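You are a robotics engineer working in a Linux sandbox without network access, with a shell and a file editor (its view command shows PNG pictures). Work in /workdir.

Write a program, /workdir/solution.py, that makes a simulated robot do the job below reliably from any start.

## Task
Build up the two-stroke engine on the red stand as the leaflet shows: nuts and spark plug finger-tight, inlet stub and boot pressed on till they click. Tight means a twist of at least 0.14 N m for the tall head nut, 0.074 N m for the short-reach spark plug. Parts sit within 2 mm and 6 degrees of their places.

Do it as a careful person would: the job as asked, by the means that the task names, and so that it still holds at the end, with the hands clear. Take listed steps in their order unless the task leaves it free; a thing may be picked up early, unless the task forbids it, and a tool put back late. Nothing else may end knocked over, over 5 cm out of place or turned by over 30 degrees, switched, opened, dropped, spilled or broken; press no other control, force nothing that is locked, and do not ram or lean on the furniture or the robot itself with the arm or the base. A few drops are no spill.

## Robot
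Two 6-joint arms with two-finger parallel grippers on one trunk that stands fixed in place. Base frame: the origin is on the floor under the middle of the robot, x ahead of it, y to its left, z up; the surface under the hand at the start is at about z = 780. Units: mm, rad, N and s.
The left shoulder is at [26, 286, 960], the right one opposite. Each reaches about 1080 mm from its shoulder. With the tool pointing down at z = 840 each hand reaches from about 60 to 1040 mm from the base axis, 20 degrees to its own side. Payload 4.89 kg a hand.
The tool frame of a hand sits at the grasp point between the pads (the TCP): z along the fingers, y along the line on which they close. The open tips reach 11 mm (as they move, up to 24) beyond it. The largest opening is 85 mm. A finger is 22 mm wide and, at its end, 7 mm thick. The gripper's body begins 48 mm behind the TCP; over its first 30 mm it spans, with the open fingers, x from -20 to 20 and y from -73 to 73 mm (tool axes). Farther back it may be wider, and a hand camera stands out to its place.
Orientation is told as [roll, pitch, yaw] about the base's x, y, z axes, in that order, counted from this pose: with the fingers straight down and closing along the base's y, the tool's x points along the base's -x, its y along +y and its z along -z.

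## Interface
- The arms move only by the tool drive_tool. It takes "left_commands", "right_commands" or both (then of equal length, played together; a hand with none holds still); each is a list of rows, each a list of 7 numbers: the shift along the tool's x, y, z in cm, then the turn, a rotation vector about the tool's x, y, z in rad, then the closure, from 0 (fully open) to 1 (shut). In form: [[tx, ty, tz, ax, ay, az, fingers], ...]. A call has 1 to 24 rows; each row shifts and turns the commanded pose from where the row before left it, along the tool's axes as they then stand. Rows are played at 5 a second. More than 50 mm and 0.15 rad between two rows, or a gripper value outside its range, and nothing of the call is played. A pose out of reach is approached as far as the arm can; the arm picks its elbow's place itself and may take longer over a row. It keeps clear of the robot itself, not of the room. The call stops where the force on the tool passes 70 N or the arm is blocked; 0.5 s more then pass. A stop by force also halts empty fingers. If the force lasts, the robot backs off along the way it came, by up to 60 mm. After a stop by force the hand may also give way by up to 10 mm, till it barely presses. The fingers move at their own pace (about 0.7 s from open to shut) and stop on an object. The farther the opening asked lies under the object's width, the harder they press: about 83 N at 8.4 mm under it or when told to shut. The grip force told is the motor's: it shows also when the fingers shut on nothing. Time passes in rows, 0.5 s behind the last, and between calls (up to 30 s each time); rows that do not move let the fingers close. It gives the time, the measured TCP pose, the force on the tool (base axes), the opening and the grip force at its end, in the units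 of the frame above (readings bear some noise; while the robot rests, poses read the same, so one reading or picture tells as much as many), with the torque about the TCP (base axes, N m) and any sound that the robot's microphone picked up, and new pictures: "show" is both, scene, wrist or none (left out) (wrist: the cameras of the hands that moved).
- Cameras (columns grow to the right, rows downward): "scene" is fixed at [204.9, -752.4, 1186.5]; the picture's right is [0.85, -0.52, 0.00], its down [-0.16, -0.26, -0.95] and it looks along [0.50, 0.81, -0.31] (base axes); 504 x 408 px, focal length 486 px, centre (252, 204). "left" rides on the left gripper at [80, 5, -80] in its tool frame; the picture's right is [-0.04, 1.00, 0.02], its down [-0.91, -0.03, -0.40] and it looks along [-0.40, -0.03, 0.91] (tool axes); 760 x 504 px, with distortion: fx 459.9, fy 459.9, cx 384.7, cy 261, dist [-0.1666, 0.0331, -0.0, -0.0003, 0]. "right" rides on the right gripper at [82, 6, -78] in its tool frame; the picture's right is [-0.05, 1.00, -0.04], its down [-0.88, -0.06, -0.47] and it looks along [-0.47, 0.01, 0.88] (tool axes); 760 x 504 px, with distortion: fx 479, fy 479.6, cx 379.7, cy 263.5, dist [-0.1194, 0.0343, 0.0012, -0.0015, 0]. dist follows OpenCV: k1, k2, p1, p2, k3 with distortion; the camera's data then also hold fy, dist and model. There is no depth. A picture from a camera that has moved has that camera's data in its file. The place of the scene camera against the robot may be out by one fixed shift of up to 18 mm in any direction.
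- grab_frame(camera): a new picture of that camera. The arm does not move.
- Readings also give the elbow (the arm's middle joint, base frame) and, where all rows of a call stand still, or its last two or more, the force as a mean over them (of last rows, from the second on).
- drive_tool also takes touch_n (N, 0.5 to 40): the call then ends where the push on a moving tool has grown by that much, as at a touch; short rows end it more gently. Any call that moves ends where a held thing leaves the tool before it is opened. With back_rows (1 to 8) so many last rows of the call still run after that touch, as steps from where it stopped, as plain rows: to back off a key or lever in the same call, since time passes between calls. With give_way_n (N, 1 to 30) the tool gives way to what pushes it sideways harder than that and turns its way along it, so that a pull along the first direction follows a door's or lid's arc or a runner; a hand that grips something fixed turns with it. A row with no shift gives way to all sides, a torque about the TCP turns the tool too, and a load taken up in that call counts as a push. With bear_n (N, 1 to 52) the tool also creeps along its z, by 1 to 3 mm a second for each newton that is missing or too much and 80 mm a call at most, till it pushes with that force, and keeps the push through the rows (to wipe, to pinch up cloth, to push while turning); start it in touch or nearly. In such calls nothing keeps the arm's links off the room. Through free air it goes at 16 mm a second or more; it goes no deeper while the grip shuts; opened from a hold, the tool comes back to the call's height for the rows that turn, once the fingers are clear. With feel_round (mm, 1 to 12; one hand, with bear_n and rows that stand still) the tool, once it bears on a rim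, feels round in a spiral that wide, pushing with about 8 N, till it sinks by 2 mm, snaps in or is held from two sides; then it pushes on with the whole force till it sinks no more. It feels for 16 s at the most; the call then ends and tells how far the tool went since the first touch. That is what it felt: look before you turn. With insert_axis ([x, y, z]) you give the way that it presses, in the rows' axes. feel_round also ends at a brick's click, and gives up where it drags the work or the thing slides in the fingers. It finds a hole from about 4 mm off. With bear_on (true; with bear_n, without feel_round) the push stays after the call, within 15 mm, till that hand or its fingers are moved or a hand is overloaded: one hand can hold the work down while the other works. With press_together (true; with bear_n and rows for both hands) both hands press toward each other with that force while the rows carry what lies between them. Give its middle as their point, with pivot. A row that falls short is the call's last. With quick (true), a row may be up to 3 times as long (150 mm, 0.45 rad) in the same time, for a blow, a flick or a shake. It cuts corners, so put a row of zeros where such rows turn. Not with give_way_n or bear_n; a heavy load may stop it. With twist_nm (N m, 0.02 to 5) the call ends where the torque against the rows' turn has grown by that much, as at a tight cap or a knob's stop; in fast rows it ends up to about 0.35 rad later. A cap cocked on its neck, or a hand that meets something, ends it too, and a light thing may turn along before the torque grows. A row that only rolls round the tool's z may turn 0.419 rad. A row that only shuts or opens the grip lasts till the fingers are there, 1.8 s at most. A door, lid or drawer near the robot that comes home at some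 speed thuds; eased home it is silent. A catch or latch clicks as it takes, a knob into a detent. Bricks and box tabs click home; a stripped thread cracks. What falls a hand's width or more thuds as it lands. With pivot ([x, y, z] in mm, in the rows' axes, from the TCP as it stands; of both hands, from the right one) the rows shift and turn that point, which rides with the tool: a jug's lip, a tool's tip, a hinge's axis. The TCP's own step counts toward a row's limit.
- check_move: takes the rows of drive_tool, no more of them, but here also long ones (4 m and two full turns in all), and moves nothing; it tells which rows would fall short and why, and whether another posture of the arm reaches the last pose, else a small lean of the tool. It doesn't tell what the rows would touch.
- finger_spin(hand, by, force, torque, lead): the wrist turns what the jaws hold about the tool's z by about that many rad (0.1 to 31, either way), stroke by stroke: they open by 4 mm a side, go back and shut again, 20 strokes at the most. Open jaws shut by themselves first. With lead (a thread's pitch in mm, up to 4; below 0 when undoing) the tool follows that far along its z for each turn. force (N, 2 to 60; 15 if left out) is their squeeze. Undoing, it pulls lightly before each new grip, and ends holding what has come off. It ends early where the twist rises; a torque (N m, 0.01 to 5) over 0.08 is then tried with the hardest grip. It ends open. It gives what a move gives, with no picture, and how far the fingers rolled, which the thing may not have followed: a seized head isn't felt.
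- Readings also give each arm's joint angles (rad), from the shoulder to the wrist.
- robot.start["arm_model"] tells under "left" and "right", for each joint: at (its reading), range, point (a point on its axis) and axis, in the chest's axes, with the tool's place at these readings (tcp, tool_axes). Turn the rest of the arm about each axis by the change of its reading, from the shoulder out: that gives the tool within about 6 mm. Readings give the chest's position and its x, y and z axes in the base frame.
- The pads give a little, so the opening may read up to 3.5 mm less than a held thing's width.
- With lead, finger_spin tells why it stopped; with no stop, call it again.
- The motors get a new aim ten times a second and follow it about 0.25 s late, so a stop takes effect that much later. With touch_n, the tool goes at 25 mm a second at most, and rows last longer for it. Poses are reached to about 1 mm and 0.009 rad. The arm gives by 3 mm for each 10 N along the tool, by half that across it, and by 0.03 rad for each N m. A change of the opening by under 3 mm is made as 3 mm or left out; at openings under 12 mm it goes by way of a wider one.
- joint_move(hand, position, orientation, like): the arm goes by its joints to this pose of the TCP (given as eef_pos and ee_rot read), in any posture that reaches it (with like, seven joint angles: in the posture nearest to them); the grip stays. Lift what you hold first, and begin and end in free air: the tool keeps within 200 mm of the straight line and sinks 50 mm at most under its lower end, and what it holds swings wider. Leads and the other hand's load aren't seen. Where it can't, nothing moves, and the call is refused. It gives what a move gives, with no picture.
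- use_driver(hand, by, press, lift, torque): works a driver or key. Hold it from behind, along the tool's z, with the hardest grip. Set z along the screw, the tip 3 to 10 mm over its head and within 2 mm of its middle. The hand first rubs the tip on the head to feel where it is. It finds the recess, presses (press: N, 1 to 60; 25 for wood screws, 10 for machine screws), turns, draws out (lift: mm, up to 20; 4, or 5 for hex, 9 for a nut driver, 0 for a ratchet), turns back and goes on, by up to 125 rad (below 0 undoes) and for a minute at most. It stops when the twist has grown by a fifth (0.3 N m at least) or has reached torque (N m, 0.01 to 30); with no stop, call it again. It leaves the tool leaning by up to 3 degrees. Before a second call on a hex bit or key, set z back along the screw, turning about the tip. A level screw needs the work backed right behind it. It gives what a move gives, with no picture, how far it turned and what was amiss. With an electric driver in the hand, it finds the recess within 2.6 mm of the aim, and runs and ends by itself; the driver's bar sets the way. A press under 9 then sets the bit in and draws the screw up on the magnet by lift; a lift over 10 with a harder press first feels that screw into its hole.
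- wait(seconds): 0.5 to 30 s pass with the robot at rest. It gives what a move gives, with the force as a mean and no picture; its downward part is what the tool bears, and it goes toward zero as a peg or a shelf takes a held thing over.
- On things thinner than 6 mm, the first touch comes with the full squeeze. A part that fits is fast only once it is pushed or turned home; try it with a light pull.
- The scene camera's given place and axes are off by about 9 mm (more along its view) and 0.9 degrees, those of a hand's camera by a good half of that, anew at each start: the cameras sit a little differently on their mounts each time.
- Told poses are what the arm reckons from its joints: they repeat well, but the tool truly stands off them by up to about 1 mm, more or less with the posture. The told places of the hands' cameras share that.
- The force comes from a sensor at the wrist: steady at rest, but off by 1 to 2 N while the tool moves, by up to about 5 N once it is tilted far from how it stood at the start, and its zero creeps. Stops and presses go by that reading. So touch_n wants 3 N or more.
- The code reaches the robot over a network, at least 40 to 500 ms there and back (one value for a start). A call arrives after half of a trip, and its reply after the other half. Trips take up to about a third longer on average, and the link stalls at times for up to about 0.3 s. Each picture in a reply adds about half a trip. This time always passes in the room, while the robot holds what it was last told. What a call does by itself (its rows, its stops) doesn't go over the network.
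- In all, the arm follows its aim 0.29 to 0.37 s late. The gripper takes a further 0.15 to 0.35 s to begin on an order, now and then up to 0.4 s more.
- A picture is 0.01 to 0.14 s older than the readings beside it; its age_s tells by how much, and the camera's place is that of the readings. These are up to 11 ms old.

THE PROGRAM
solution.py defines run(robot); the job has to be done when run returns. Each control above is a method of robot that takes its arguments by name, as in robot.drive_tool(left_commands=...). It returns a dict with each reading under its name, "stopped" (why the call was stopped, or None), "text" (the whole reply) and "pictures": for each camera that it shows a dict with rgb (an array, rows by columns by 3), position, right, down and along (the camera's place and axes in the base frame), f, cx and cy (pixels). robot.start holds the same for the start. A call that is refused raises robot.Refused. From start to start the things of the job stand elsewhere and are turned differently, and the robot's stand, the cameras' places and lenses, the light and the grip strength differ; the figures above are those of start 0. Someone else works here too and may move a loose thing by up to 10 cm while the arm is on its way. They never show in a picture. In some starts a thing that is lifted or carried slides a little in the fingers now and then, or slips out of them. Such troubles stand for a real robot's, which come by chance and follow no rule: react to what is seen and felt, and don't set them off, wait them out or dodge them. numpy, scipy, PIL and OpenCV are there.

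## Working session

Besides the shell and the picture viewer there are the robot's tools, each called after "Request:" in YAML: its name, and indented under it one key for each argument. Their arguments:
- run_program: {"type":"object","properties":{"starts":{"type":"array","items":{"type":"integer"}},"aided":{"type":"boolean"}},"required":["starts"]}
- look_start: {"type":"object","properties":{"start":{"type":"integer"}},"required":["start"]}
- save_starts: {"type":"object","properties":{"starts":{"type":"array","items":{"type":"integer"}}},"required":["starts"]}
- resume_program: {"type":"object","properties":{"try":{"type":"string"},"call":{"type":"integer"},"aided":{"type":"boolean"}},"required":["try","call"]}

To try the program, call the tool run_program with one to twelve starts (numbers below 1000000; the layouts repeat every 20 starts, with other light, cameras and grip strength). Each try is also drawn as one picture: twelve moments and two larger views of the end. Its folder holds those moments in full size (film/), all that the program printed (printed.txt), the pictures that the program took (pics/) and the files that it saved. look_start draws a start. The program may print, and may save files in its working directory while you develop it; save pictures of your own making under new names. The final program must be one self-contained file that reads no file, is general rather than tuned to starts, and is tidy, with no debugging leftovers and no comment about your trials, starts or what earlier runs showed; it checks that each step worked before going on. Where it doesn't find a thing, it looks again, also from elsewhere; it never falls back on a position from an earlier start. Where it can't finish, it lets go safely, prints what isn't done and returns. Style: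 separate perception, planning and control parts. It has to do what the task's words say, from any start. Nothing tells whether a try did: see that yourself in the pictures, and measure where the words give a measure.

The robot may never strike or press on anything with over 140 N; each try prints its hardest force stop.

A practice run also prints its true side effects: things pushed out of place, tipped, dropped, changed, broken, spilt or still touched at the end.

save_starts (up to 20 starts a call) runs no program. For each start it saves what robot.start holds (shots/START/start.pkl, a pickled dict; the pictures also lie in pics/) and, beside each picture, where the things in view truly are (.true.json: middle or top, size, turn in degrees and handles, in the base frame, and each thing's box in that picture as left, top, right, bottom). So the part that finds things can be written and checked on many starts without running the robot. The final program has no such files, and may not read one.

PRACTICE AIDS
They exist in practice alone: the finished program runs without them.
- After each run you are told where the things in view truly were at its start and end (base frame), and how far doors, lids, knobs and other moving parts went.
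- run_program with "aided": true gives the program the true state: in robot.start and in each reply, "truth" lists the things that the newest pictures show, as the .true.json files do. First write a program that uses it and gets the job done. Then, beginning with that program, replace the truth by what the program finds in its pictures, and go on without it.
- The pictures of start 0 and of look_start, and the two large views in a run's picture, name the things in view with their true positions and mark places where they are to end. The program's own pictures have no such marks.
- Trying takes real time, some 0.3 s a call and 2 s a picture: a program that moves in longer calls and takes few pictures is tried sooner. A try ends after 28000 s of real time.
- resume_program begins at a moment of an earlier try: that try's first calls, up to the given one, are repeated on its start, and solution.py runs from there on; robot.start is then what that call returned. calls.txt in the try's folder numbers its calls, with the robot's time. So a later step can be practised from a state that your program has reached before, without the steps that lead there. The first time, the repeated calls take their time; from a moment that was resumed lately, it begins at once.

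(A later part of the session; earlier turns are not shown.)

```bash
cd /workdir && cat src/f_plan.py src/f_room.py src/f_steps.py src/g_arm.py
```

```text
# =====================================================================================
# Planning: what an arm can reach
# =====================================================================================

class Linkage:
    """The arm's geometry, for the posture with the elbow up in which it starts."""

    def __init__(self, model, chest):
        points, axes = np.array(model["point"], float), np.array(model["axis"], float)
        self.base = points[0] + chest
        self.offset = (points[6] - points[0]) @ axes[1]
        self.hand = abs((np.array(model["tcp"]) - points[5]) @ axes[6])
        self.wrist = abs((points[6] - points[5]) @ axes[5])
        self.span = norm(points[3] - points[0]) + norm(points[4] - points[3])

    def neutral(self, p, axis):
        """The tool's axes with the last joint at zero, the normal of the arm's plane and the forearm's end."""
        centre = p - self.hand * axis
        out = (centre - self.base) * FLAT
        normal = turn_z(heading(out) - np.arcsin(np.clip(self.offset / norm(out), -1, 1)))[:, 1]
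        x = unit(np.cross(normal, axis))
        return np.array([x, np.cross(axis, x), axis]).T, normal, centre + self.wrist * x - self.offset * normal

    def roll(self, pose):
        return heading(self.neutral(pose.p, pose.axis)[0].T @ pose.R[:, 0])

    def reaches(self, pose):
        _, normal, forearm_end = self.neutral(pose.p, pose.axis)
        return (168 < norm(forearm_end - self.base) < self.span - 4 and abs(normal @ pose.axis) < 0.85
                and abs(self.roll(pose)) < 2.9)

    def drawn_in(self, pose):
        """The pose, brought nearer on the level if the arm would have to stretch fully for it."""
        out = self.neutral(pose.p, pose.axis)[2] - self.base
        return pose.shifted(-unit(out * FLAT) * max(0.0, norm(out[:2]) - np.sqrt((self.span - 2) ** 2 - out[2] ** 2)))

    def knuckles(self, pose):
        """Points on the housings of the three wrist joints."""
        _, normal, forearm_end = self.neutral(pose.p, pose.axis)
        middles = np.array([pose.p - self.hand * pose.axis, forearm_end + self.offset * normal, forearm_end])
        return (middles[:, None] + 62 * unit(list(product((-1, 0, 1), repeat=3)))).reshape(-1, 3)

    def strain(self, pose):
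        """A small cost for poses near the joints' limits."""
        _, normal, forearm_end = self.neutral(pose.p, pose.axis)
        stretch = max(0.0, norm(forearm_end - self.base) - self.span + 60) / 30
        return 0.03 * self.roll(pose) ** 2 + 2 * (normal @ pose.axis) ** 4 + stretch ** 2

    def between(self, start, goal, step):
        """Poses along a straight line on which the last joint turns within its range."""
        swing = turn_vector(turn_between(start.axis, goal.axis))
        first, last = self.roll(start), self.roll(goal)
        count = int(np.ceil(max(norm(goal.p - start.p) / step, np.hypot(norm(swing), last - first) / 0.12, 1)))
        poses = []
        for share in np.arange(1, count + 1) / count:
            p = start.p + share * (goal.p - start.p)
            axes = self.neutral(p, turn(share * swing) @ start.axis)[0]
            poses.append(self.drawn_in(Pose(p, axes @ turn_z(first + share * (last - first)))))
        return poses


# =====================================================================================
# Planning: room for the hand
# =====================================================================================

class Relief:
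    """The heights of all that stands on the bench, on a square grid round a centre."""

    def __init__(self, table_z, bodies, centre, cell, known=None, cells=1200):
        self.cell, self.origin = cell, centre[:2] - cell * cells / 2
        heights = np.full((cells, cells), table_z, np.float32)
        for corners in sorted((pose(c) for shape, pose in bodies for c in shape.corners), key=lambda c: c[:, 2].max()):
            self._fill(heights, corners, corners[:, 2].max())
        if known is not None:
            # Away from the ground that has been looked over, tall things may stand.
            away = cv2.distanceTransform(self._fill(np.ones((cells, cells), np.uint8), known, 0), cv2.DIST_L2, 3)
            heights = np.maximum(heights, np.float32(table_z) + np.clip(2 * (away * cell - 90), 0, 300))
        self._grown = {0: heights}

    def _fill(self, image, points, value):
        outline = np.round((points[:, :2] - self.origin) / self.cell * 16).astype(np.int32)
        return cv2.fillConvexPoly(image, cv2.convexHull(outline), float(value), shift=4)

    def heights(self, points, margin=0):
        """The height under each point, with every outline grown (or shrunk) by the margin."""
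        if margin not in self._grown:
            size = 2 * round(abs(margin) / self.cell) + 1
            form = cv2.MORPH_ELLIPSE if size < 60 else cv2.MORPH_RECT
            reshape = cv2.dilate if margin > 0 else cv2.erode
            self._grown[margin] = reshape(self._grown[0], cv2.getStructuringElement(form, (size, size)))
        heights = self._grown[margin]
        columns, rows = np.clip(np.round((points[:, :2] - self.origin) / self.cell), 0, len(heights) - 1).astype(int).T
        return heights[rows, columns]

    def rise(self, points, margin=0):
        """How far the points would have to be raised to be clear."""
        return float(np.max(self.heights(points, margin) - points[:, 2]))


def box_points(low, high, spacing):
    points = np.array(list(product(*(np.linspace(a, b, int((b - a) / spacing) + 2) for a, b in zip(low, high)))))
    return points[(np.isclose(points, low) | np.isclose(points, high)).any(1)]


@lru_cache(maxsize=None)
def hand_points(width):
    """Points on the gripper and its camera, in the tool's frame."""
    finger = np.vstack([box_points((-half, near, back), (half, far, tip), spacing)
                        for (half, near, far, back, tip), spacing in zip(finger_boxes(width), (2, 2.5, 4, 4))])
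    bevel = np.abs(finger[:, 0]) + finger[:, 2] > tip_reach(width) + 9.4
    body = [np.c_[disc(78, sides=60), np.full(60, z)] for z in range(-80, -200, -8)]
    return np.vstack([finger[~bevel], finger[~bevel] * [1, -1, 1], *body, box_points((40, -22, -120), (66, 22, -92), 4),
                      box_points((64, -24, -115), (108, 28, -66), 4)])


def arm_points(linkage, pose, width):
    return np.vstack([pose(hand_points(round(width))), linkage.knuckles(pose)])


def route(linkage, relief, start, goal, width, carried):
    """Poses that lead up, across and down to the goal, well over all that stands in between."""
    level = 18 + max(pose.p[2] + relief.rise(np.vstack([arm_points(linkage, pose, width), pose(carried)]), 16)
                     for pose in [start, *linkage.between(start, goal, 15.0)])
    return [pose.shifted(UP * max(0.0, level - pose.p[2])) for pose in (start, goal)] + [goal]


def viewpoints(linkage, relief, camera, target, distance, angles):
    """Free tool poses that turn the camera on the target, one for each pair of a yaw and a lean that can be had."""
    outward = heading(target - linkage.base)
    for yaw, lean in angles:
        R = tool_axes(outward + yaw, lean)
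        for factor in (1.0, 1.12, 1.25, 1.4):
            pose = Pose(target - R @ camera(unit([0, -0.12, 1]) * distance * factor), R)
            if linkage.reaches(pose) and relief.rise(arm_points(linkage, pose, OPEN), 16) < -10:
                yield pose
                break


# =====================================================================================
# Planning: the leaflet's steps, and how to take each part to its seat
# =====================================================================================

@dataclass(eq=False)
class Step:
    """One part to be put on. Heights are those of the part's foot over its seat."""
    kind: Kind
    seat: tuple                 # in the engine's frame
    meets: float                # height at which it meets the stud, spigot or hole that guides it
    rests: float = 0.0          # height at which it stays till it is pressed or turned home
    may_fall: float = 0.0       # how far it may slide down by itself, where the fingers can't follow
    slack: float = 3.0          # height at which it may seem to stand when it has been pressed down again
    pushed: float = 0.0         # force with which it is pushed onto its seat before the fingers let go
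    on: Kind = CRANKCASE        # the part that centres it
    pitch: float = 0.0          # of its thread
    torque: float = 0.0         # N m; well over the least that counts as tight
    clicks: bool = False


STEPS = [
    Step(REED, (INLET[0], 0, 55), 25, may_fall=12, pushed=8),
    Step(STUB, (INLET[0], 0, 84), 11, rests=1.3, on=REED, clicks=True),
    *[Step(DOWEL, (x, y, 87), 103, may_fall=90, pushed=18) for x, y in STUDS[:2]],
    Step(BASE_GASKET, (0, 0, 92), 98, may_fall=40, slack=10),
    Step(BARREL, (0, 0, 80.2), 96.8, pushed=15),
    Step(HEAD_GASKET, (0, 0, 159.2), 30.8, may_fall=12),
    Step(HEAD, (0, 0, 160.4), 29.6),
    *[Step(WASHER, (x, y, 178.4), 11.6, may_fall=9.0) for x, y in STUDS],
    *[Step(NUT, (x, y, 180), 10, rests=5.4, pitch=1.0, torque=0.26) for x, y in STUDS],
    Step(PLUG, (0, 0, 161.3), 10.3, rests=7.4, on=HEAD, pitch=1.25, torque=0.16),
    Step(BOOT, (0, 0, 197.4), 24.9, rests=1.5, on=PLUG, clicks=True),
]


@dataclass(frozen=True)
class Grip:
    """A way to hold a part, told by a spot on its axis (or in its wall) that comes between the pads."""
    width: float
    angle: float                # between the fingers and the axis; the camera is on the low side if above 0
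    height: float               # of the spot over the part's foot
    past: float                 # how far the tips go past the spot
    aside: float                # how far the spot lies toward the camera
    cost: float
    sides: int = 24             # from how many sides round the axis it can be taken
    wall: float = 0.0           # the spot's distance from the axis
    endwise: bool = False       # whether the pads press on the part's two ends


def grips(width, angles, heights, pasts, asides=(0,), cost=0.0, wall=0.0, **rest):
    """Every mix of these choices, with the camera on either side. Later choices cost more."""
    found = []
    for choice in product(*map(enumerate, (angles, heights, pasts, asides))):
        ranks, (angle, height, past, aside) = zip(*choice)
        for sign in (1, -1):
            extra = 0.5 * sum(ranks) + 0.3 * (sign * angle < 0)
            found.append(Grip(width, sign * angle, height, past, sign * aside, cost + extra, wall=sign * wall, **rest))


ACROSS = np.pi / 2
GASKET_GRIPS = (grips(76, [0], [0], [3.2], sides=4) + grips(76, [0.25, 0.45], [0], [4], cost=1.5, sides=4)
                + grips(76, [0], [0], [0], cost=6.0, sides=4))
GRIPS = {
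    REED: grips(21.7, [0], [33], [2.5]) + grips(21.7, [0.6, 1.0], [35], [3.5], [7], 1.0)
    + grips(46, [0, 0.6, 0.9, 1.25, 2.0], [27], [4], [0, 7], 1.5, sides=2),
    STUB: grips(30.6, [0], [17, 24], [5], [0, 6]) + grips(30.6, [0.5, 0.85, 1.1], [22], [4], cost=1.0)
    + grips(30.6, [ACROSS, 2.3], [16], [4], cost=2.0) + grips(32, [ACROSS], [16], [0], cost=2.0, endwise=True),
    DOWEL: grips(9.9, [0.5], [10.5, 11.5], [2.5], [4, 7]) + grips(9.9, [0], [9, 12], [3], [0, 7], 1.0)
    + grips(9.9, [1.25, ACROSS], [9], [1.5], cost=1.0) + grips(14, [ACROSS], [7], [1], [0, 7], 2.0, endwise=True),
    BASE_GASKET: GASKET_GRIPS,
    BARREL: grips(24.4, [0], [59], [4], sides=4, wall=29.8) + grips(24.4, [0.3, 0.45], [66], [4], cost=1.5, sides=4, wall=29.8),
    HEAD_GASKET: GASKET_GRIPS,
    HEAD: grips(22.9, [0], [17], [4], sides=2, wall=30.8) + grips(22.9, [0.3, 0.45], [19], [4], cost=1.5, sides=2, wall=30.8),
    WASHER: grips(15, [0], [0], [2], [0, 4, 7]) + grips(15, [0], [0], [0], cost=3.0),
    NUT: grips(14, [0, 0.5], [14], [5, 2], [0, 7]) + grips(14, [1.25, 1.07], [10, 13, 15.5], [1.5])
    + grips(14, [ACROSS], [10], [1.5], [0, 8, -8, 13, -13], 1.0) + grips(14, [2.07, 2.3], [7], [1], cost=1.5)
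    + grips(20, [ACROSS], [10], [1, -2.5], [0, 7], 1.5, endwise=True),
    PLUG: grips(12.4, [0], [46], [6]) + grips(12.4, [1.07, 0.85, 1.25], [42, 47], [4, 1.5])
    + grips(12.4, [ACROSS], [40], [2], [0, 8], 1.5) + grips(23, [ACROSS], [22], [3], [0, 7, -7], 2.0)
    + grips(61, [ACROSS], [30.5], [3], [0, 7], 3.0, endwise=True),
    BOOT: grips(19, [0], [38], [6]) + grips(19, [1.07, 0.85, 1.25], [33, 37], [4, 1.5])
    + grips(20.6, [ACROSS, 2.07, 2.3], [20, 10, 32], [3], cost=1.5) + grips(44, [ACROSS], [22], [2], [0, 7], 2.0, endwise=True),
}
SQUEEZE = {STUB: 6, BOOT: 5, HEAD_GASKET: 3, BARREL: 12, HEAD: 12, REED: 7, DOWEL: 8, WASHER: 7, NUT: 8, PLUG: 8}
PRESSES = {                     # how the fingertips bear on a part's top to press it down
    REED: grips(12, [0], [40], [0]),
    STUB: grips(20, [0], [32], [0]),
    DOWEL: grips(7.2, [0.5, 0.7], [14], [0], [0, -4]),
    BASE_GASKET: grips(52, [0, 0.3], [1.2], [0], sides=4),
    BARREL: grips(44, [0, 0.3], [79], [0], sides=4),
    HEAD_GASKET: grips(46, [0, 0.3], [1.2], [0], sides=4),
    HEAD: grips(46, [0, 0.3], [23.6], [0], sides=4),
    WASHER: grips(7.5, [0], [1.6], [0]),
    BOOT: grips(0, [0], [44], [0]),
}
CRAMP = {7: 0.0, 4: 0.3, 2.5: 0.8, 1.5: 2.0, 0.5: 5.0, 0: 9.0, -1.5: 20.0}   # cost of having so many mm to spare


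@dataclass
class Grasp:
    grip: Grip
    held: Pose                  # the part in the tool's frame
    cost: float
    opening: float = OPEN

    @property
    def width(self):
        return self.grip.width * self.held.scale

    def tool_at(self, part):
        tool = part @ self.held.inverse()
        return Pose(tool.p, tool.R)


@dataclass
class Placing:
    part: Pose
    fall: float                 # how far over that pose the fingers have to let go
    cost: float


@dataclass
class Transfer:
    cost: float = np.inf
    thing: Thing = None
    grasp: Grasp = None
    placing: Placing = None
    to_seat: bool = True


def cheapest(options, default=None):
    return min(options, key=lambda option: option.cost, default=default)


def by_cost(options):
    return sorted(options, key=lambda option: option.cost)


def grasps(thing, choices):
    """The ways to put these grips on the thing from above with the fingers closing about level, the best first."""
    pose, found = thing.pose, []
    for grip in choices:
        first = heading(pose.R[2]) if grip.sides > 4 else 0.0
        for k in range(grip.sides):
            R = tool_axes(first + 2 * np.pi * k / grip.sides, grip.angle) @ turn_z(ACROSS * grip.endwise)
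            _, closing, down = (pose.R @ R)[2]
            if abs(closing) < 0.36 and down < -0.6:
                spot = (UP * grip.height + grip.wall * R[:, 1]) * pose.scale
                tool = Pose(spot - R @ [grip.aside, 0, tip_reach(grip.width * pose.scale) - grip.past], R)
                cost = grip.cost + 12 * abs(closing) + 3 * (1 + down) * grip.endwise
                found.append(Grasp(grip, replace(tool.inverse(), scale=pose.scale), cost))
    return by_cost(found)


def with_room(grasp, thing, linkage, relief, gaps=(8, 4)):
    """The grasp with the opening that fits where the thing lies, and what that costs; None if there is no room."""
    tool, found = grasp.tool_at(thing.pose), []
    if linkage.reaches(tool):
        shut = arm_points(linkage, tool, grasp.width)
        for gap, extra in zip(gaps, (0.0, 0.8)):
            opening = min(grasp.width + gap, OPEN)
            points = arm_points(linkage, tool, opening)
            for margin, cramp in CRAMP.items():
                if relief.rise(points, margin) < 0.6 and relief.rise(shut, min(margin, 0)) < 0.6:
                    found.append(replace(grasp, opening=opening, cost=grasp.cost + extra + cramp + linkage.strain(tool)))
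                    break
    return cheapest(found)


def placings(grasp, poses, may_fall, linkage, relief):
    """Those of the poses to which the part can be taken when it is held so."""
    for pose in poses:
        tool = grasp.tool_at(pose)
        above = tool.shifted(UP * (relief.heights(pose.p[None], 40)[0] + 15 - pose.p[2]))
        if linkage.reaches(tool) and linkage.reaches(above):
            points = arm_points(linkage, tool, min(grasp.width + 7, OPEN))
            least = max(0.0, relief.rise(arm_points(linkage, tool, grasp.width)))
            strain = linkage.strain(above) + 10 * max(0.0, tool.axis[2] + 0.4)
            for margin in (7, 4, 2.5, 1.5):
                fall = max(least, relief.rise(points, margin))
                if fall <= may_fall + 0.6:
                    yield Placing(pose, fall, CRAMP[margin] + 0.12 * fall + strain)


def following(tool, before, after):
    """The tool's pose for a thing that turns out to lie otherwise. How a round thing is rolled doesn't matter."""
    R = after.pose.R @ before.pose.R.T if before.kind.folds else turn_between(before.pose.axis, after.pose.axis)
    return Pose(after.middle + R @ (tool.p - before.middle), R @ tool.R)


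def turned_about(pose, middle, count):
    """The pose, turned in so many even steps about the upright through a point."""
    turns = [turn_z(2 * np.pi * k / count) for k in range(count)]
    return [Pose(middle - R @ middle, R) @ pose for R in turns]


class Planner:
    """Chooses, for one step and one arm, which thing to take, how, and where to."""

    def __init__(self, bench, step, linkage, failed=()):
        self.bench, self.step, self.linkage, self.failed = bench, step, linkage, failed
        seat = bench.seat(step).shifted(UP * step.rests * bench.engine.scale)
        self.seats = turned_about(seat, seat.p, step.kind.folds or 24)
        self.relief = bench.relief(seat.p, 0.5)
        self._placings = {}

    def grasps(self, thing):
        """The ways to take the thing; grips that have failed in this step count as worse."""
        return by_cost(replace(grasp, cost=grasp.cost + 1.5 * self.failed.count(grasp.grip))
                       for grasp in grasps(thing, GRIPS[thing.kind]))

    def pressing(self):
        """How to put the fingertips on the seated part; None if there is no room for that."""
        part = Thing(self.step.kind, self.bench.seat(self.step).shifted(UP * 2))
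        options = (with_room(grasp, part, self.linkage, self.relief, (0,)) for grasp in grasps(part, PRESSES[part.kind]))
        return cheapest(filter(None, options))

    def placing(self, grasp):
        return cheapest(placings(grasp, self.seats, self.step.may_fall * self.bench.engine.scale, self.linkage, self.relief))

    def direct(self, thing, relief):
        """The best way to take the thing straight to its seat."""
        best = Transfer()
        for grasp in self.grasps(thing):
            key = (grasp.grip, tuple(grasp.held.R[0].round(2)) if thing.kind.folds else None)
            if grasp.cost >= best.cost:
                break
            if key not in self._placings:
                self._placings[key] = self.placing(grasp)
            placing = self._placings[key]
            grasp = placing and grasp.cost + placing.cost < best.cost and with_room(grasp, thing, self.linkage, relief)
            if grasp and grasp.cost + placing.cost < best.cost:
                best = Transfer(grasp.cost + placing.cost, thing, grasp)
        return replace(best, placing=self.placing(best.grasp)) if best.grasp else best

    def detour(self, thing):
        """The best way to move the thing to a free spot, from which it is easier to take."""
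        kind, relief = thing.kind, self.bench.relief(thing.middle, 0.5, thing)
        options = by_cost(filter(None, (with_room(grasp, thing, self.linkage, relief) for grasp in self.grasps(thing))))
        tilt = min(np.radians(kind.tilts), key=lambda tilt: abs(tilt - thing.pose.tilt))
        moves = []
        for grasp, (spot, crowding) in product(options[:3], self.bench.free_spots(thing, 3)):
            side = grasp.held.R[2] if grasp.grip.angle else -thing.pose.R[2]
            rest = resting(kind, turn_y(tilt) @ turn_z(-heading(side)), thing.pose.scale).shifted(spot)
            ways = [cheapest(placings(grasp, [pose], 1.5, self.linkage, relief)) for pose in turned_about(rest, spot, 8)]
            moves += [Transfer(2.0 + grasp.cost + crowding + way.cost, thing, grasp, way, False) for way in ways if way]
        moves = by_cost(moves)[:16]
        if kind is self.step.kind:
            for move in moves:
                move.cost += self.direct(Thing(kind, move.placing.part), relief).cost
        return cheapest([Transfer(), *moves])

    def choose(self):
        things = [thing for thing in self.bench.loose if thing.kind is self.step.kind]
        best = cheapest([self.direct(thing, self.bench.relief(thing.middle, 0.5, thing)) for thing in things], Transfer())
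        for thing in things:
            if best.cost > 5 and len(thing.kind.tilts) > 1:
                best = cheapest([best, self.detour(thing)])
        for thing, other in product(things, self.bench.loose):
            if best.cost > 7 and 0 < norm(other.middle - thing.middle) < 70 and len(other.kind.tilts) > 1:
                best = cheapest([best, self.clearing(thing, other)])
        return best

    def clearing(self, thing, other):
        """Moves another thing out of the way of the one that is wanted."""
        freed = self.direct(thing, self.bench.relief(thing.middle, 0.5, thing, other))
        if freed.cost > 4.5:
            return Transfer()
        detour = self.detour(other)
        return replace(detour, cost=detour.cost + freed.cost)


# =====================================================================================
# Control: one arm
# =====================================================================================

class Setback(Exception):
    """Something did not go as planned; it may be tried again."""


class Arm:
    def __init__(self, robot, side):
        self.robot, self.side = robot, side
        self.mount = Mount()
        self.linkage = Linkage(robot.start["arm_model"][side], robot.start["chest position"])
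        self.reply = robot.start
        self.asked_width = min(self.width, OPEN)
        self.clicked = False        # whether a click has been heard
        self.emptied = False        # whether a held thing has left the fingers
        view = View(robot.start["pictures"][side], self.mount)
        self.camera, self.focal = self.pose.inverse() @ view.pose, view.focal[0]

    def reading(self, name):
        return np.array(self.reply[f"{self.side}_{name}"], float)

    @property
    def pose(self):
        R = Rotation.from_euler("xyz", self.reading("ee_rot")).as_matrix() @ FINGERS_DOWN
        return Pose(self.reading("eef_pos"), R)

    @property
    def width(self):
        return float(self.reading("width"))

    @property
    def squeeze(self):
        return float(self.reading("finger_force"))

    @property
    def closure(self):
        return 1 - self.asked_width / OPEN

    def rows(self, start, goal, step=45.0, angle=0.14):
        """Rows that carry the tool along a straight line."""
        spin, shift = turn_vector(start.R.T @ goal.R), goal.p - start.p
        count = int(np.ceil(max(norm(shift) / step, norm(spin) / angle, 1)))
        return [[*((start.R @ turn(spin * k / count)).T @ shift / count / 10), *(spin / count), self.closure]
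                for k in range(count)]

    def still(self, count):
        return [[0.0] * 6 + [self.closure]] * count

    def drive(self, rows, **options):
        """Plays the rows. Returns why they were stopped, or None."""
        for first in range(0, len(rows), 24):
            commands = np.array(rows[first:first + 24], float).tolist()
            self.reply = self.robot.drive_tool(**{f"{self.side}_commands": commands}, **options)
            self.clicked |= bool(re.search(r"heard:.*(snap|click)", self.reply["text"]))
            if self.reply["stopped"]:
                self.emptied |= "left the tool" in self.reply["stopped"]
                break
        return self.reply["stopped"]

    def move(self, goal, step=45.0, **options):
        return self.drive(self.rows(self.pose, goal, step), **options)

    def rise(self, by, step=25.0, **options):
        return self.move(self.pose.shifted(UP * by), step, **options)

    def settle(self, goal):
        """Goes to a pose close by, as exactly as the arm can."""
        for _ in range(4):
            self.move(goal, 15.0)
            miss = goal.p - self.pose.p
            if norm(miss[:2]) < 0.35 and abs(miss[2]) < 1:
                return
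        if norm(miss) > 2.5:
            raise Setback("the hand does not get to its place")

    def swing(self, goals, step=45.0):
        """Moves through free air, turning the hand the way that its last joint allows. Returns why it was stopped."""
        rows, at = [], self.pose
        for goal in goals:
            if norm(goal.p - at.p) + 100 * norm(turn_vector(goal.R.T @ at.R)) > 1 or goal is goals[-1]:
                for pose in self.linkage.between(at, goal, step):
                    rows += self.rows(at, pose, 49.0, 0.148)
                    at = pose
                rows += self.still(1)
        return self.drive(rows)

    def jiggle(self, radius):
        """Circles twice on the level."""
        ring = [self.pose.shifted(turn_z(angle)[:, 0] * radius) for angle in np.arange(16) * np.pi / 4]
        self.drive([self.rows(a, b)[0] for a, b in zip([self.pose] + ring, ring + [self.pose])])

    def press(self, force, **options):
        """Bears straight down with this force."""
        self.drive(self.still(5), bear_n=force, insert_axis=(-UP @ self.pose.R).tolist(), **options)

    def roll(self, angle, lead=0.0, step=0.41, **options):
        """Turns about the tool's own axis, advancing by `lead` for each turn."""
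        count = int(np.ceil(abs(angle) / step + 1e-6))
        row = [0, 0, lead * angle / (2 * np.pi) / count / 10, 0, 0, angle / count, self.closure]
        return self.drive([row] * count, **options)

    def grip(self, width):
        self.asked_width = float(np.clip(width, 0, OPEN))
        self.drive(self.still(1))

    def grip_lightly(self, width):
        """Closes on a thing that buckles, a little further each time, till the pads just bear on it."""
        asked, most = width + 0.6, 3.1
        for _ in range(40):
            self.grip(asked)
            if 1.2 < self.squeeze < most:
                return
            asked, most = (asked + 0.25, most * 1.15) if self.squeeze > 1.2 else (asked - 0.2, most)
            if asked < width - 3:
                break
            self.grip(asked + 5)
        raise Setback("the fingers get no light hold")

    def tighten(self, pitch, torque):
        """Turns what is between the fingers till it resists with this torque. Returns whether it did."""
        self.reply = self.robot.finger_spin(hand=self.side, by=4.0, force=25, torque=torque, lead=pitch)
        self.asked_width = min(self.width, OPEN)
        return "torque asked" in (self.reply["stopped"] or "")

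    def picture(self):
        view = View(self.robot.grab_frame(camera=self.side)["pictures"][self.side], self.mount)
        mask_hand(view, self.pose, self.width)
        return view
```

```bash
cd /workdir && cat src/h_looks.py src/i_hands.py src/j_job.py
```

```text
# =====================================================================================
# Control: getting about and looking
# =====================================================================================

ROUND_ENGINE = [(-1.3, 0.2), (0, 0.65), (0, -0.4), (1.3, 0.2), (0.6, 0.5), (0, 0.15), (-0.6, 0.5), (-0.9, 0.8), (0.9, 0.8)]
FROM_ABOVE = [(1.4, -0.1), (0, 0.2), (0, -0.9), (-1.4, -0.1), (-0.7, 0.1), (0.7, 0.1), (0, -0.3), (0, 0.5)]
CLOSE_PAIR = [(-0.7, 0.15), (0.7, 0.15), (0.6, 0.5), (-0.6, 0.5), (0, 0.6)]
ROUND_BARREL = [(0, -0.55), (0, -0.95), (1.6, 0.0), (0, 0.2), (-1.6, 0.0), (-0.8, 0.1), (0.8, 0.1), (2.4, 0.0)]
SMALL_PARTS = (REED, STUB, DOWEL, WASHER, NUT, PLUG, BOOT)
LARGE_PARTS = (BASE_GASKET, BARREL, HEAD_GASKET, HEAD)
TABLE_Z = 780.0                 # roughly; only for aiming the first pictures
RACK_SIDE = (-30, 260, 0)       # likewise: the large parts lie to the left of the engine, the small ones to its right


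class Unfinished(Exception):
    """The job cannot go on."""


class Scout:
    """Moves one hand at a time over the bench, and keeps what is known of the bench up to date."""

    def __init__(self, robot):
        self.arms = {side: Arm(robot, side) for side in ("left", "right")}
        self.arm, self.bench = self.arms["left"], None

    def use(self, side):
        """Goes on with this hand, with the other one out of its way."""
        if self.arm.side != side:
            self.park()
            self.arm = self.arms[side]

    def park(self):
        self.go(Pose(self.arm.linkage.base * [1, 1.15, 1] + [270, 0, 290], tool_axes(0)))

    def go(self, goal, carried=np.zeros((0, 3))):
        """Moves the hand over all that is in the way. `carried` are points on its load, in the tool's frame."""
        arm = self.arm
        for _ in range(2):
            way = route(arm.linkage, self.relief(), arm.pose, goal, arm.asked_width, carried)
            stopped = arm.swing(way, 32 if len(carried) else 45)
            if stopped and (len(carried) or "left the tool" not in stopped):
                raise Setback(stopped)
            if norm(goal.p - arm.pose.p) < 8:
                return
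        raise Setback("the hand does not get to its place")

    def relief(self):
        """The heights of all that is known to stand about; before anything is known, a safe level."""
        return self.bench.relief(self.bench.engine.p, 2.0) if self.bench else Relief(TABLE_Z + 240, [], np.zeros(3), 2.0, cells=2)

    def look(self, target, distance, angles, count):
        """Pictures of the target from the first so many of these angles that the hand can get to."""
        arm, relief, views = self.arm, self.relief(), []
        arm.asked_width = OPEN
        for pose in viewpoints(arm.linkage, relief, arm.camera, target, distance, angles):
            with suppress(Setback):
                self.go(pose)
                views.append(arm.picture())
            if len(views) == count:
                break
        return views

    def look_over(self, centre, reach=220):
        """Pictures from four sides of the bench round a centre."""
        return self.look(at_height(centre, self.bench.engine.p[2]), reach * self.arm.focal / 305, FROM_ABOVE, 4)

    def survey(self):
        """Calibrates both hands' cameras and finds the engine, the boards and the parts."""
        self.survey_right()
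        self.survey_left()

    def survey_right(self):
        self.use("right")
        rough, far_view = self.seek_engine()
        engine_views = self.look(rough(UP * 90), 310, ROUND_ENGINE, 5)
        calibrate([far_view] + engine_views)
        self.bench = bench = Bench(find_engine(rough, engine_views).pose)
        tray, tray_views = self.seek_tray()
        tray_views += self.look_over(tray.pose.p)
        calibrate([far_view] + engine_views + tray_views)
        engine = find_engine(bench.engine, engine_views)
        if engine.sureness < 0.9:
            raise Unfinished("the engine is not seen clearly")
        bench.engine = engine.pose
        self.survey_tray(Pose(at_height(tray.pose.p, bench.engine.p[2]), tray.pose.R, bench.engine.scale), tray_views)

    def survey_tray(self, guess, views):
        """Finds the tray and the small parts that are still wanted, afresh."""
        bench = self.bench
        bench.boards[TRAY] = refine(TRAY, guess, views, rise=0.0, tilt=0.0, reaches=(16, 12, 8, 5, 3, 2, 2))
        bench.loose = [thing for thing in bench.loose if thing.kind not in SMALL_PARTS]
        wanted = Counter(step.kind for step in STEPS if step.kind in SMALL_PARTS and step not in bench.fitted)
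        self.note([thing for thing in bench.search(wanted, guess.p, 210, views) if thing.sureness > 1])

    def survey_left(self):
        self.use("left")
        bench = self.bench
        centre = bench.engine.p + RACK_SIDE
        views = self.look(centre, 0.95 * self.arm.focal, [(0, -0.3), (0, 0), (0, 0.3)], 1) + self.look_over(centre)
        calibrate(views + self.look(bench.engine(UP * 90), 310, ROUND_ENGINE, 4))
        self.note([thing for thing in bench.search(Counter(LARGE_PARTS), centre, (260, 190), views) if thing.sureness > 1])

    def note(self, things):
        """Adds newly found things to what is known of the bench."""
        self.bench.loose += things
        if RACK not in self.bench.boards and {BASE_GASKET, HEAD_GASKET} <= {thing.kind for thing in self.bench.loose}:
            self.bench.place_rack()
        for thing in things:
            if thing.kind is BARREL:
                self.seek_exhaust(thing)

    def seek_exhaust(self, barrel):
        """Looks at the barrel from more and more sides, till it is plain which way round it stands."""
        views = []
        for angles in ROUND_BARREL:
            views += self.look(barrel.middle, 270, [angles], 1)
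            barrel.pose, lead = exhaust_side(barrel, views)
            if lead > 40:
                return

    def seek_engine(self):
        for x, y in ((600, 0), (450, 0), (750, 0), (600, -200), (600, 200)):
            for view in self.look(np.array([x, y, TABLE_Z]), 540, [(-0.5, 0.1), (0, 0.35)], 1):
                engine = spot_engine(view, TABLE_Z)
                if engine.sureness > 0.95:
                    return engine.pose, view
        raise Unfinished("the engine is not found")

    def seek_tray(self):
        for shift in ((-40, -260, 0), (-160, -260, 0), (80, -260, 0), (-40, -420, 0)):
            centre = self.bench.engine.p + shift
            views = self.look(centre, 0.95 * self.arm.focal, [(0, -0.3), (0, 0), (0, 0.3)], 1)
            tray = views and self.bench.find_tray(centre, views)
            if tray and tray.sureness > 1:
                return tray, views
        raise Unfinished("the tray is not found")

    def haunts(self, kind):
        """Where to look for a thing of this kind, as centres and reaches: its board first, then farther afield."""
        tray, engine = self.bench.boards[TRAY].pose.p, self.bench.engine.p
        home = tray if kind in SMALL_PARTS else engine + RACK_SIDE
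        corners = np.array([(-1, -1, 0), (1, -1, 0), (1, 1, 0), (-1, 1, 0)])
        return ([(home, 220), (engine, 220)] + [(home + 65 * corner, 150) for corner in corners]
                + [(middle + 150 * corner, 220) for middle in (home, engine) for corner in corners])

    def seek(self, kind, haunts):
        """Looks for one more thing of a kind in each of these places in turn. Returns whether it is found."""
        best = Thing(kind, self.bench.engine)
        for tried, (centre, reach) in enumerate(haunts):
            views = self.look_over(centre, reach)
            best = best_of([best, *(views and self.bench.search({kind: 1}, centre, reach, views))])
            if best.sureness > 0.95 - 0.02 * tried:
                self.note([best])
                return True
        return False

    def inspect(self, step, expected):
        """Looks at the step's seat. Returns the part's pose relative to the seat, or None if it isn't there."""
        bench = self.bench
        target = bench.seat(step)(UP * step.kind.height)
        views = self.look(target, 200, CLOSE_PAIR, 2)
        if not views:
            raise Unfinished(f"the seat of the {step.kind.name} cannot be seen")
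        bench.follow_engine(views, target, [(step.kind.shape, bench.seat(step))])
        seen = bench.on_seat(step, views)
        return bench.seat(step).inverse() @ seen.pose if seen.sureness > (0.65 if expected else 1.02) else None


# =====================================================================================
# Control: handling the parts
# =====================================================================================

STROKE = 5.2                    # turn of the wrist in one stroke
SPIN_GRIPS = {NUT: (13.0, 9.0), PLUG: (12.4, 41.0)}   # width, and height of the fingertips over the part's foot


class Moved(Setback):
    """The thing no longer lies as it did."""


@dataclass
class Load:
    """A thing in the fingers."""
    thing: Thing                # as it lay before
    grasp: Grasp
    upright: np.ndarray         # the room's axes in the tool's frame, as it was gripped
    squeeze: float

    @property
    def points(self):
        return self.grasp.held(self.thing.kind.shape.skin)


class Fitter(Scout):
    def __init__(self, robot):
        super().__init__(robot)
        self.load = None
        self.astray = None      # a thing that has got away, as it was last known

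    def holds_load(self):
        return bool(self.load) and self.arm.squeeze > min(3.0, 0.4 * self.load.squeeze) and not self.arm.emptied

    def sight(self, thing, grasp):
        """Takes a last look at the thing from just above it. Returns where to grip it, and how deep that lies."""
        arm, bench, kind = self.arm, self.bench, thing.kind
        planned = grasp.tool_at(thing.pose)
        depth = bench.relief(thing.middle, 1.0).rise(arm_points(arm.linkage, planned, grasp.width), 6)
        arm.asked_width = grasp.opening
        self.go(planned.shifted(UP * (depth + 14)))
        seen = look_again(thing, arm.picture(), bench.bodies([]))
        if seen.sureness < 0.7:
            bench.loose.remove(thing)
            bench.doubted.append(thing)
            self.astray = thing
            raise Moved(f"the {kind.name} is gone from its place")
        tool, thing.pose = following(planned, thing, seen), seen.pose
        if norm(tool.p - planned.p) > 4 or norm(turn_vector(tool.R.T @ planned.R)) > 0.3:
            raise Moved(f"the {kind.name} has moved")
        return tool, depth

    def take(self, thing, grasp):
        arm, kind = self.arm, thing.kind
        tool, depth = self.sight(thing, grasp)
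        arm.settle(tool.shifted(UP * (depth + 3)))
        bottom = tool.shifted(-UP * 2) if kind.height < 2 and grasp.grip.past <= 0 else tool
        for _ in range(2):
            if arm.pose.p[2] > bottom.p[2] + 0.5:
                arm.move(bottom, 4.0, touch_n=4)
        if arm.pose.p[2] > tool.p[2] + 2:
            raise Setback(f"the fingers don't get down to the {kind.name}")
        if kind in SQUEEZE:
            arm.grip(grasp.width - SQUEEZE[kind])
        else:
            arm.grip_lightly(grasp.width)
        self.lift(thing, grasp, depth + 15)

    def lift(self, thing, grasp, by):
        """Lifts the thing on which the fingers have closed."""
        arm, kind = self.arm, thing.kind
        self.bench.loose.remove(thing)
        if arm.squeeze < 1 or abs(arm.width - grasp.width) > (7 if kind in (STUB, BOOT) else 3.2):
            self.astray = thing
            raise Setback(f"the fingers missed the {kind.name}")
        held = arm.pose.inverse() @ thing.pose
        held.p[1] = grasp.held.p[1]
        self.load, arm.emptied = Load(thing, replace(grasp, held=held), arm.pose.R.T, arm.squeeze), False
        arm.rise(by, 8.0)
        self.look_in_hand()

    def fish_out(self, thing):
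        """Takes a thing out of the tray's nest, which has room for one finger only, and sets it down in the open.

        That finger drags it up the nearer low wall, and the fingers close on it on top of the wall."""
        arm, bench, tray = self.arm, self.bench, self.bench.boards[TRAY].pose
        nest, skin = tray @ NEST, thing.pose(thing.kind.shape.skin)
        way = nest.R[:, 1] * np.sign((thing.middle - nest.p) @ nest.R[:, 1])
        wall, beyond, depth = np.multiply((NEST_ROOM[1], NEST_ROOM[1] + NEST_WALL, NEST_DEPTH), nest.scale)
        behind, width = np.min((skin - nest.p) @ way) - 2, np.ptp(skin @ way)
        arm.asked_width = opening = beyond + 2.5 - behind
        place = nest.p + way * opening / 2 + UP * (1.5 + tip_reach(opening))
        tool = min((Pose(place, tool_axes(heading(way) + yaw)) for yaw in (ACROSS, -ACROSS)), key=arm.linkage.strain)
        self.go(tool.shifted(way * behind + UP * (depth + 20)))
        arm.settle(tool.shifted(way * behind + UP * (depth + 10)))
        if arm.move(tool.shifted(way * behind), 3.0, touch_n=5) and arm.pose.p[2] > tool.p[2] + 6:
            raise Setback(f"the finger does not get behind the {thing.kind.name}")
        against = tool.shifted(way * (wall - width + 2))
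        arm.drive(arm.rows(arm.pose, against, 2.5) + arm.rows(against, against.shifted(way * 15 + UP * (depth + 2)), 6.5))
        arm.grip(width - SQUEEZE[thing.kind])
        thing.pose = thing.pose.shifted(way * ((arm.pose.p - thing.middle) @ way) + UP * depth)
        self.lift(thing, Grasp(Grip(width / nest.scale, 0, 0, 0, 0, 0), arm.pose.inverse() @ thing.pose, 0), 20)
        spot = bench.free_spots(thing, 1)[0][0]
        self.put_down(resting(thing.kind, thing.pose.R, nest.scale).shifted(spot))
        self.survey_tray(tray, self.look_over(tray.p))

    def look_in_hand(self):
        """Sees how the load sits in the fingers now. Returns the picture."""
        arm, load = self.arm, self.load
        if not self.holds_load():
            raise Setback(f"the {load.thing.kind.name} slipped out")
        view = arm.picture()
        seen = in_fingers(load.thing.kind, load.grasp.held, arm.pose, load.upright, view)
        if seen.sureness > 0.7 and load.thing.kind is not BOOT:
            load.grasp.held = seen.pose
        return view

    def let_go(self, rise):
        self.arm.grip(self.load.grasp.width + 7)
        self.load = None
        self.arm.rise(rise)

    def put_down(self, pose):
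        """Sets the load down gently, so that it comes to rest in this pose."""
        arm, load = self.arm, self.load
        tool = load.grasp.tool_at(pose)
        self.go(tool.shifted(UP * 32), load.points)
        if not arm.move(tool.shifted(-UP * 4), 4.0, touch_n=4):
            raise Setback(f"there is nothing to set the {load.thing.kind.name} on")
        self.bench.loose.append(Thing(load.thing.kind, arm.pose @ load.grasp.held))
        self.let_go(30)

    def put_on(self, step, placing):
        """Carries the load over its seat, lines it up by sight, lowers it and lets go."""
        arm, bench, load = self.arm, self.bench, self.load
        turned = Pose(UP * step.rests, bench.engine.R.T @ placing.part.R)
        meets = (step.meets - step.rests) * bench.engine.scale
        for attempt in range(3):
            self.go(load.grasp.tool_at(bench.seat(step) @ turned).shifted(UP * (meets + 14)), load.points)
            view = self.look_in_hand()
            covers = [(step.kind.shape, arm.pose @ load.grasp.held)]
            bench.follow_engine([view], bench.seat(step)(UP * step.meets), covers, 1.0 if attempt else 0.3)
            home = load.grasp.tool_at(bench.seat(step) @ turned)
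            arm.settle(home.shifted(UP * (meets + 2.5)))
            height = self.lower(step, home, meets, placing.fall)
            if step.kind is WASHER and self.holds_load():
                self.look_in_hand()
                height = (arm.pose @ load.grasp.held).p[2] - bench.seat(step).p[2]
            if not self.holds_load():
                raise Setback(f"the {step.kind.name} slipped out")
            if height < max(min(meets - 1.8, placing.fall + 5), 1.6):
                return self.let_go(meets - height + 25)
            arm.rise(meets + 8 - height, 8.0)
        raise Setback(f"the {step.kind.name} does not go on")

    def lower(self, step, home, meets, fall):
        """Lowers the load toward the tool's home pose, feeling past what is in the way. Returns the height left."""
        arm = self.arm

        def height():
            return arm.pose.p[2] - home.p[2]

        for _ in range(12):
            entering = height() > meets - 4
            end = max(fall - 1, meets - 6) if entering else fall - 1
            stopped = arm.rise(end - height(), 2.0 if entering else 5.0, touch_n=4.5)
            before = height()
            if before < fall + 1 or before < min(fall + 3, meets - 2.5) or not self.holds_load():
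                break
            if stopped:
                arm.press(8)
                if height() > before - 1:
                    arm.press(8, feel_round=3.5)
                if height() > before - 1 and before < meets - 5:
                    arm.press(25)
                if height() > before - 1:
                    break
        if step.kind is BASE_GASKET:
            arm.rise(1.5)
            arm.jiggle(1.3)     # its corners tend to catch on the dowels
        elif step.pushed and fall < 1 and height() < 5 and self.holds_load():
            arm.press(step.pushed)
        return height()

    def press_on(self, step, height):
        """Presses the part home with the fingertips, from this height over its seat."""
        arm, seat = self.arm, self.bench.seat(step)
        grasp = Planner(self.bench, step, arm.linkage).pressing()
        if not grasp:
            raise Setback(f"there is no room to press on the {step.kind.name}")
        tool = grasp.tool_at(seat)
        above = max(height, step.meets - step.kind.height) * seat.scale + 6
        arm.asked_width = grasp.width
        self.go(tool.shifted(UP * (above + 4)))
        arm.settle(tool.shifted(UP * above))
        arm.move(tool.shifted(-UP * 3), 5.0, touch_n=5)
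        for force in (20, 38, 52) if step.clicks else (step.pushed or 8,):
            if not (step.clicks and arm.clicked) and arm.pose.p[2] > tool.p[2] - 6:
                arm.press(force)
        if step.clicks and not arm.clicked and arm.pose.p[2] > tool.p[2] - 6:
            arm.move(tool.shifted(-UP * 19), 2.0)
        self.go(tool.shifted(UP * (above + 10)))
        if step.clicks and not arm.clicked:
            raise Setback(f"the {step.kind.name} did not click")

    def screw_home(self, step, height):
        """Runs the part down its thread from this height over its seat, and tightens it."""
        arm, seat = self.arm, self.bench.seat(step)
        width, tips, height = np.multiply([*SPIN_GRIPS[step.kind], height], seat.scale)
        place = seat.p + UP * (tips + tip_reach(width))
        wound_back = Pose(place, arm.linkage.neutral(place, -UP)[0] @ turn_z(-STROKE / 2))
        arm.asked_width = width + 8
        self.go(wound_back.shifted(UP * (height + step.kind.height - tips + 12)))
        arm.settle(wound_back.shifted(UP * (height + step.kind.height - tips + 5)))
        if arm.move(wound_back.shifted(UP * height), 4.0, touch_n=6):
            raise Setback(f"the fingers don't get round the {step.kind.name}")
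        for _ in range(14):
            arm.settle(wound_back.shifted(UP * height))
            arm.grip(width - 5)
            if arm.squeeze < 3:
                raise Setback(f"the {step.kind.name} is not on its thread")
            snug = arm.roll(STROKE, step.pitch, twist_nm=0.12)
            arm.grip(width + 7)
            turned = arm.linkage.roll(arm.pose) + STROKE / 2
            height = max(0.0, height - step.pitch * turned / (2 * np.pi))
            arm.roll(STROKE / 2 - turned if snug else -turned)
            if snug and arm.tighten(step.pitch, step.torque):
                return arm.rise(step.kind.height - tips + 15)
            if snug:
                arm.roll(-STROKE / 2 - arm.linkage.roll(arm.pose))
        raise Setback(f"the {step.kind.name} does not get tight")

    def free_hand(self):
        """After a setback: lifts the hand clear, and puts back what it still holds."""
        arm = self.arm
        if self.holds_load():
            with suppress(Setback):
                arm.rise(15, 8.0)
                return self.put_down(self.load.thing.pose)
        if self.load:
            self.astray, self.load = Thing(self.load.thing.kind, arm.pose @ self.load.grasp.held), None
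        arm.grip(arm.width + 5)
        arm.rise(25, 10.0)


# =====================================================================================
# The job
# =====================================================================================

def bring_part(fitter, step, failed):
    """Takes one part of the step's kind to its seat, if need be by way of a free spot."""
    bench = fitter.bench
    for _ in range(10):
        astray, fitter.astray = fitter.astray, None
        if astray:
            fitter.seek(astray.kind, [(astray.middle, 200)])
        if not any(thing.kind is step.kind for thing in bench.loose):
            if not fitter.seek(step.kind, fitter.haunts(step.kind)):
                raise Unfinished(f"the {step.kind.name} is not found")
        planner = Planner(bench, step, fitter.arm.linkage, failed)
        transfer = planner.choose()
        if not transfer.thing and bench.nested(step.kind):
            fitter.fish_out(bench.nested(step.kind))
            continue
        if not transfer.thing:
            raise Unfinished(f"the fingers cannot get at the {step.kind.name}")
        failed.append(transfer.grasp.grip)
        try:
            fitter.take(transfer.thing, transfer.grasp)
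        except Moved as news:
            print(f"  {news}")
        failed.pop()
        if fitter.load and transfer.to_seat:
            return fitter.put_on(step, planner.placing(fitter.load.grasp) or transfer.placing)
        if fitter.load:
            fitter.put_down(transfer.placing.part)
    raise Setback(f"the {step.kind.name} could not be taken")


def carry_out(fitter, step):
    """Does one step of the leaflet, and sees that the part sits as it should."""
    bench = fitter.bench
    fitter.use("right" if step.kind in SMALL_PARTS else "left")
    fitter.arm.clicked = False
    offset, failed = None, []       # the part's pose relative to its seat, once it is seen there
    for _ in range(6):
        redone = placed = offset is not None
        fastened = False
        try:
            if not placed:
                bring_part(fitter, step, failed)
                placed = True
            if step.pitch:
                fitter.screw_home(step, offset.p[2] if redone else step.rests)
            elif step.clicks or redone:
                fitter.press_on(step, offset.p[2] if redone else step.meets)
            fastened = True
        except Setback as setback:
            print(f"  {setback}")
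            fitter.free_hand()
        offset = fitter.inspect(step, placed)
        if offset is None:
            fitter.astray = Thing(step.kind, bench.seat(step)) if placed else fitter.astray
            continue
        fitter.astray = None
        if offset.p[2] < (step.slack if redone else 1.7) and (fastened or not (step.clicks or step.pitch)):
            bench.fitted[step] = bench.engine.inverse() @ bench.seat(step) @ offset
            return
    raise Unfinished(f"the {step.kind.name} does not get onto its seat")


def run(robot):
    fitter = Fitter(robot)
    try:
        fitter.survey()
        for step in STEPS:
            carry_out(fitter, step)
            print(f"{step.kind.name}: on")
    except (Unfinished, Setback, robot.Refused) as reason:
        left = [step.kind.name for step in STEPS if not fitter.bench or step not in fitter.bench.fitted]
        print(f"Stopped: {reason}. Not done: {', '.join(left)}.")
        fitter.free_hand()
    with suppress(Setback):
        fitter.park()
```

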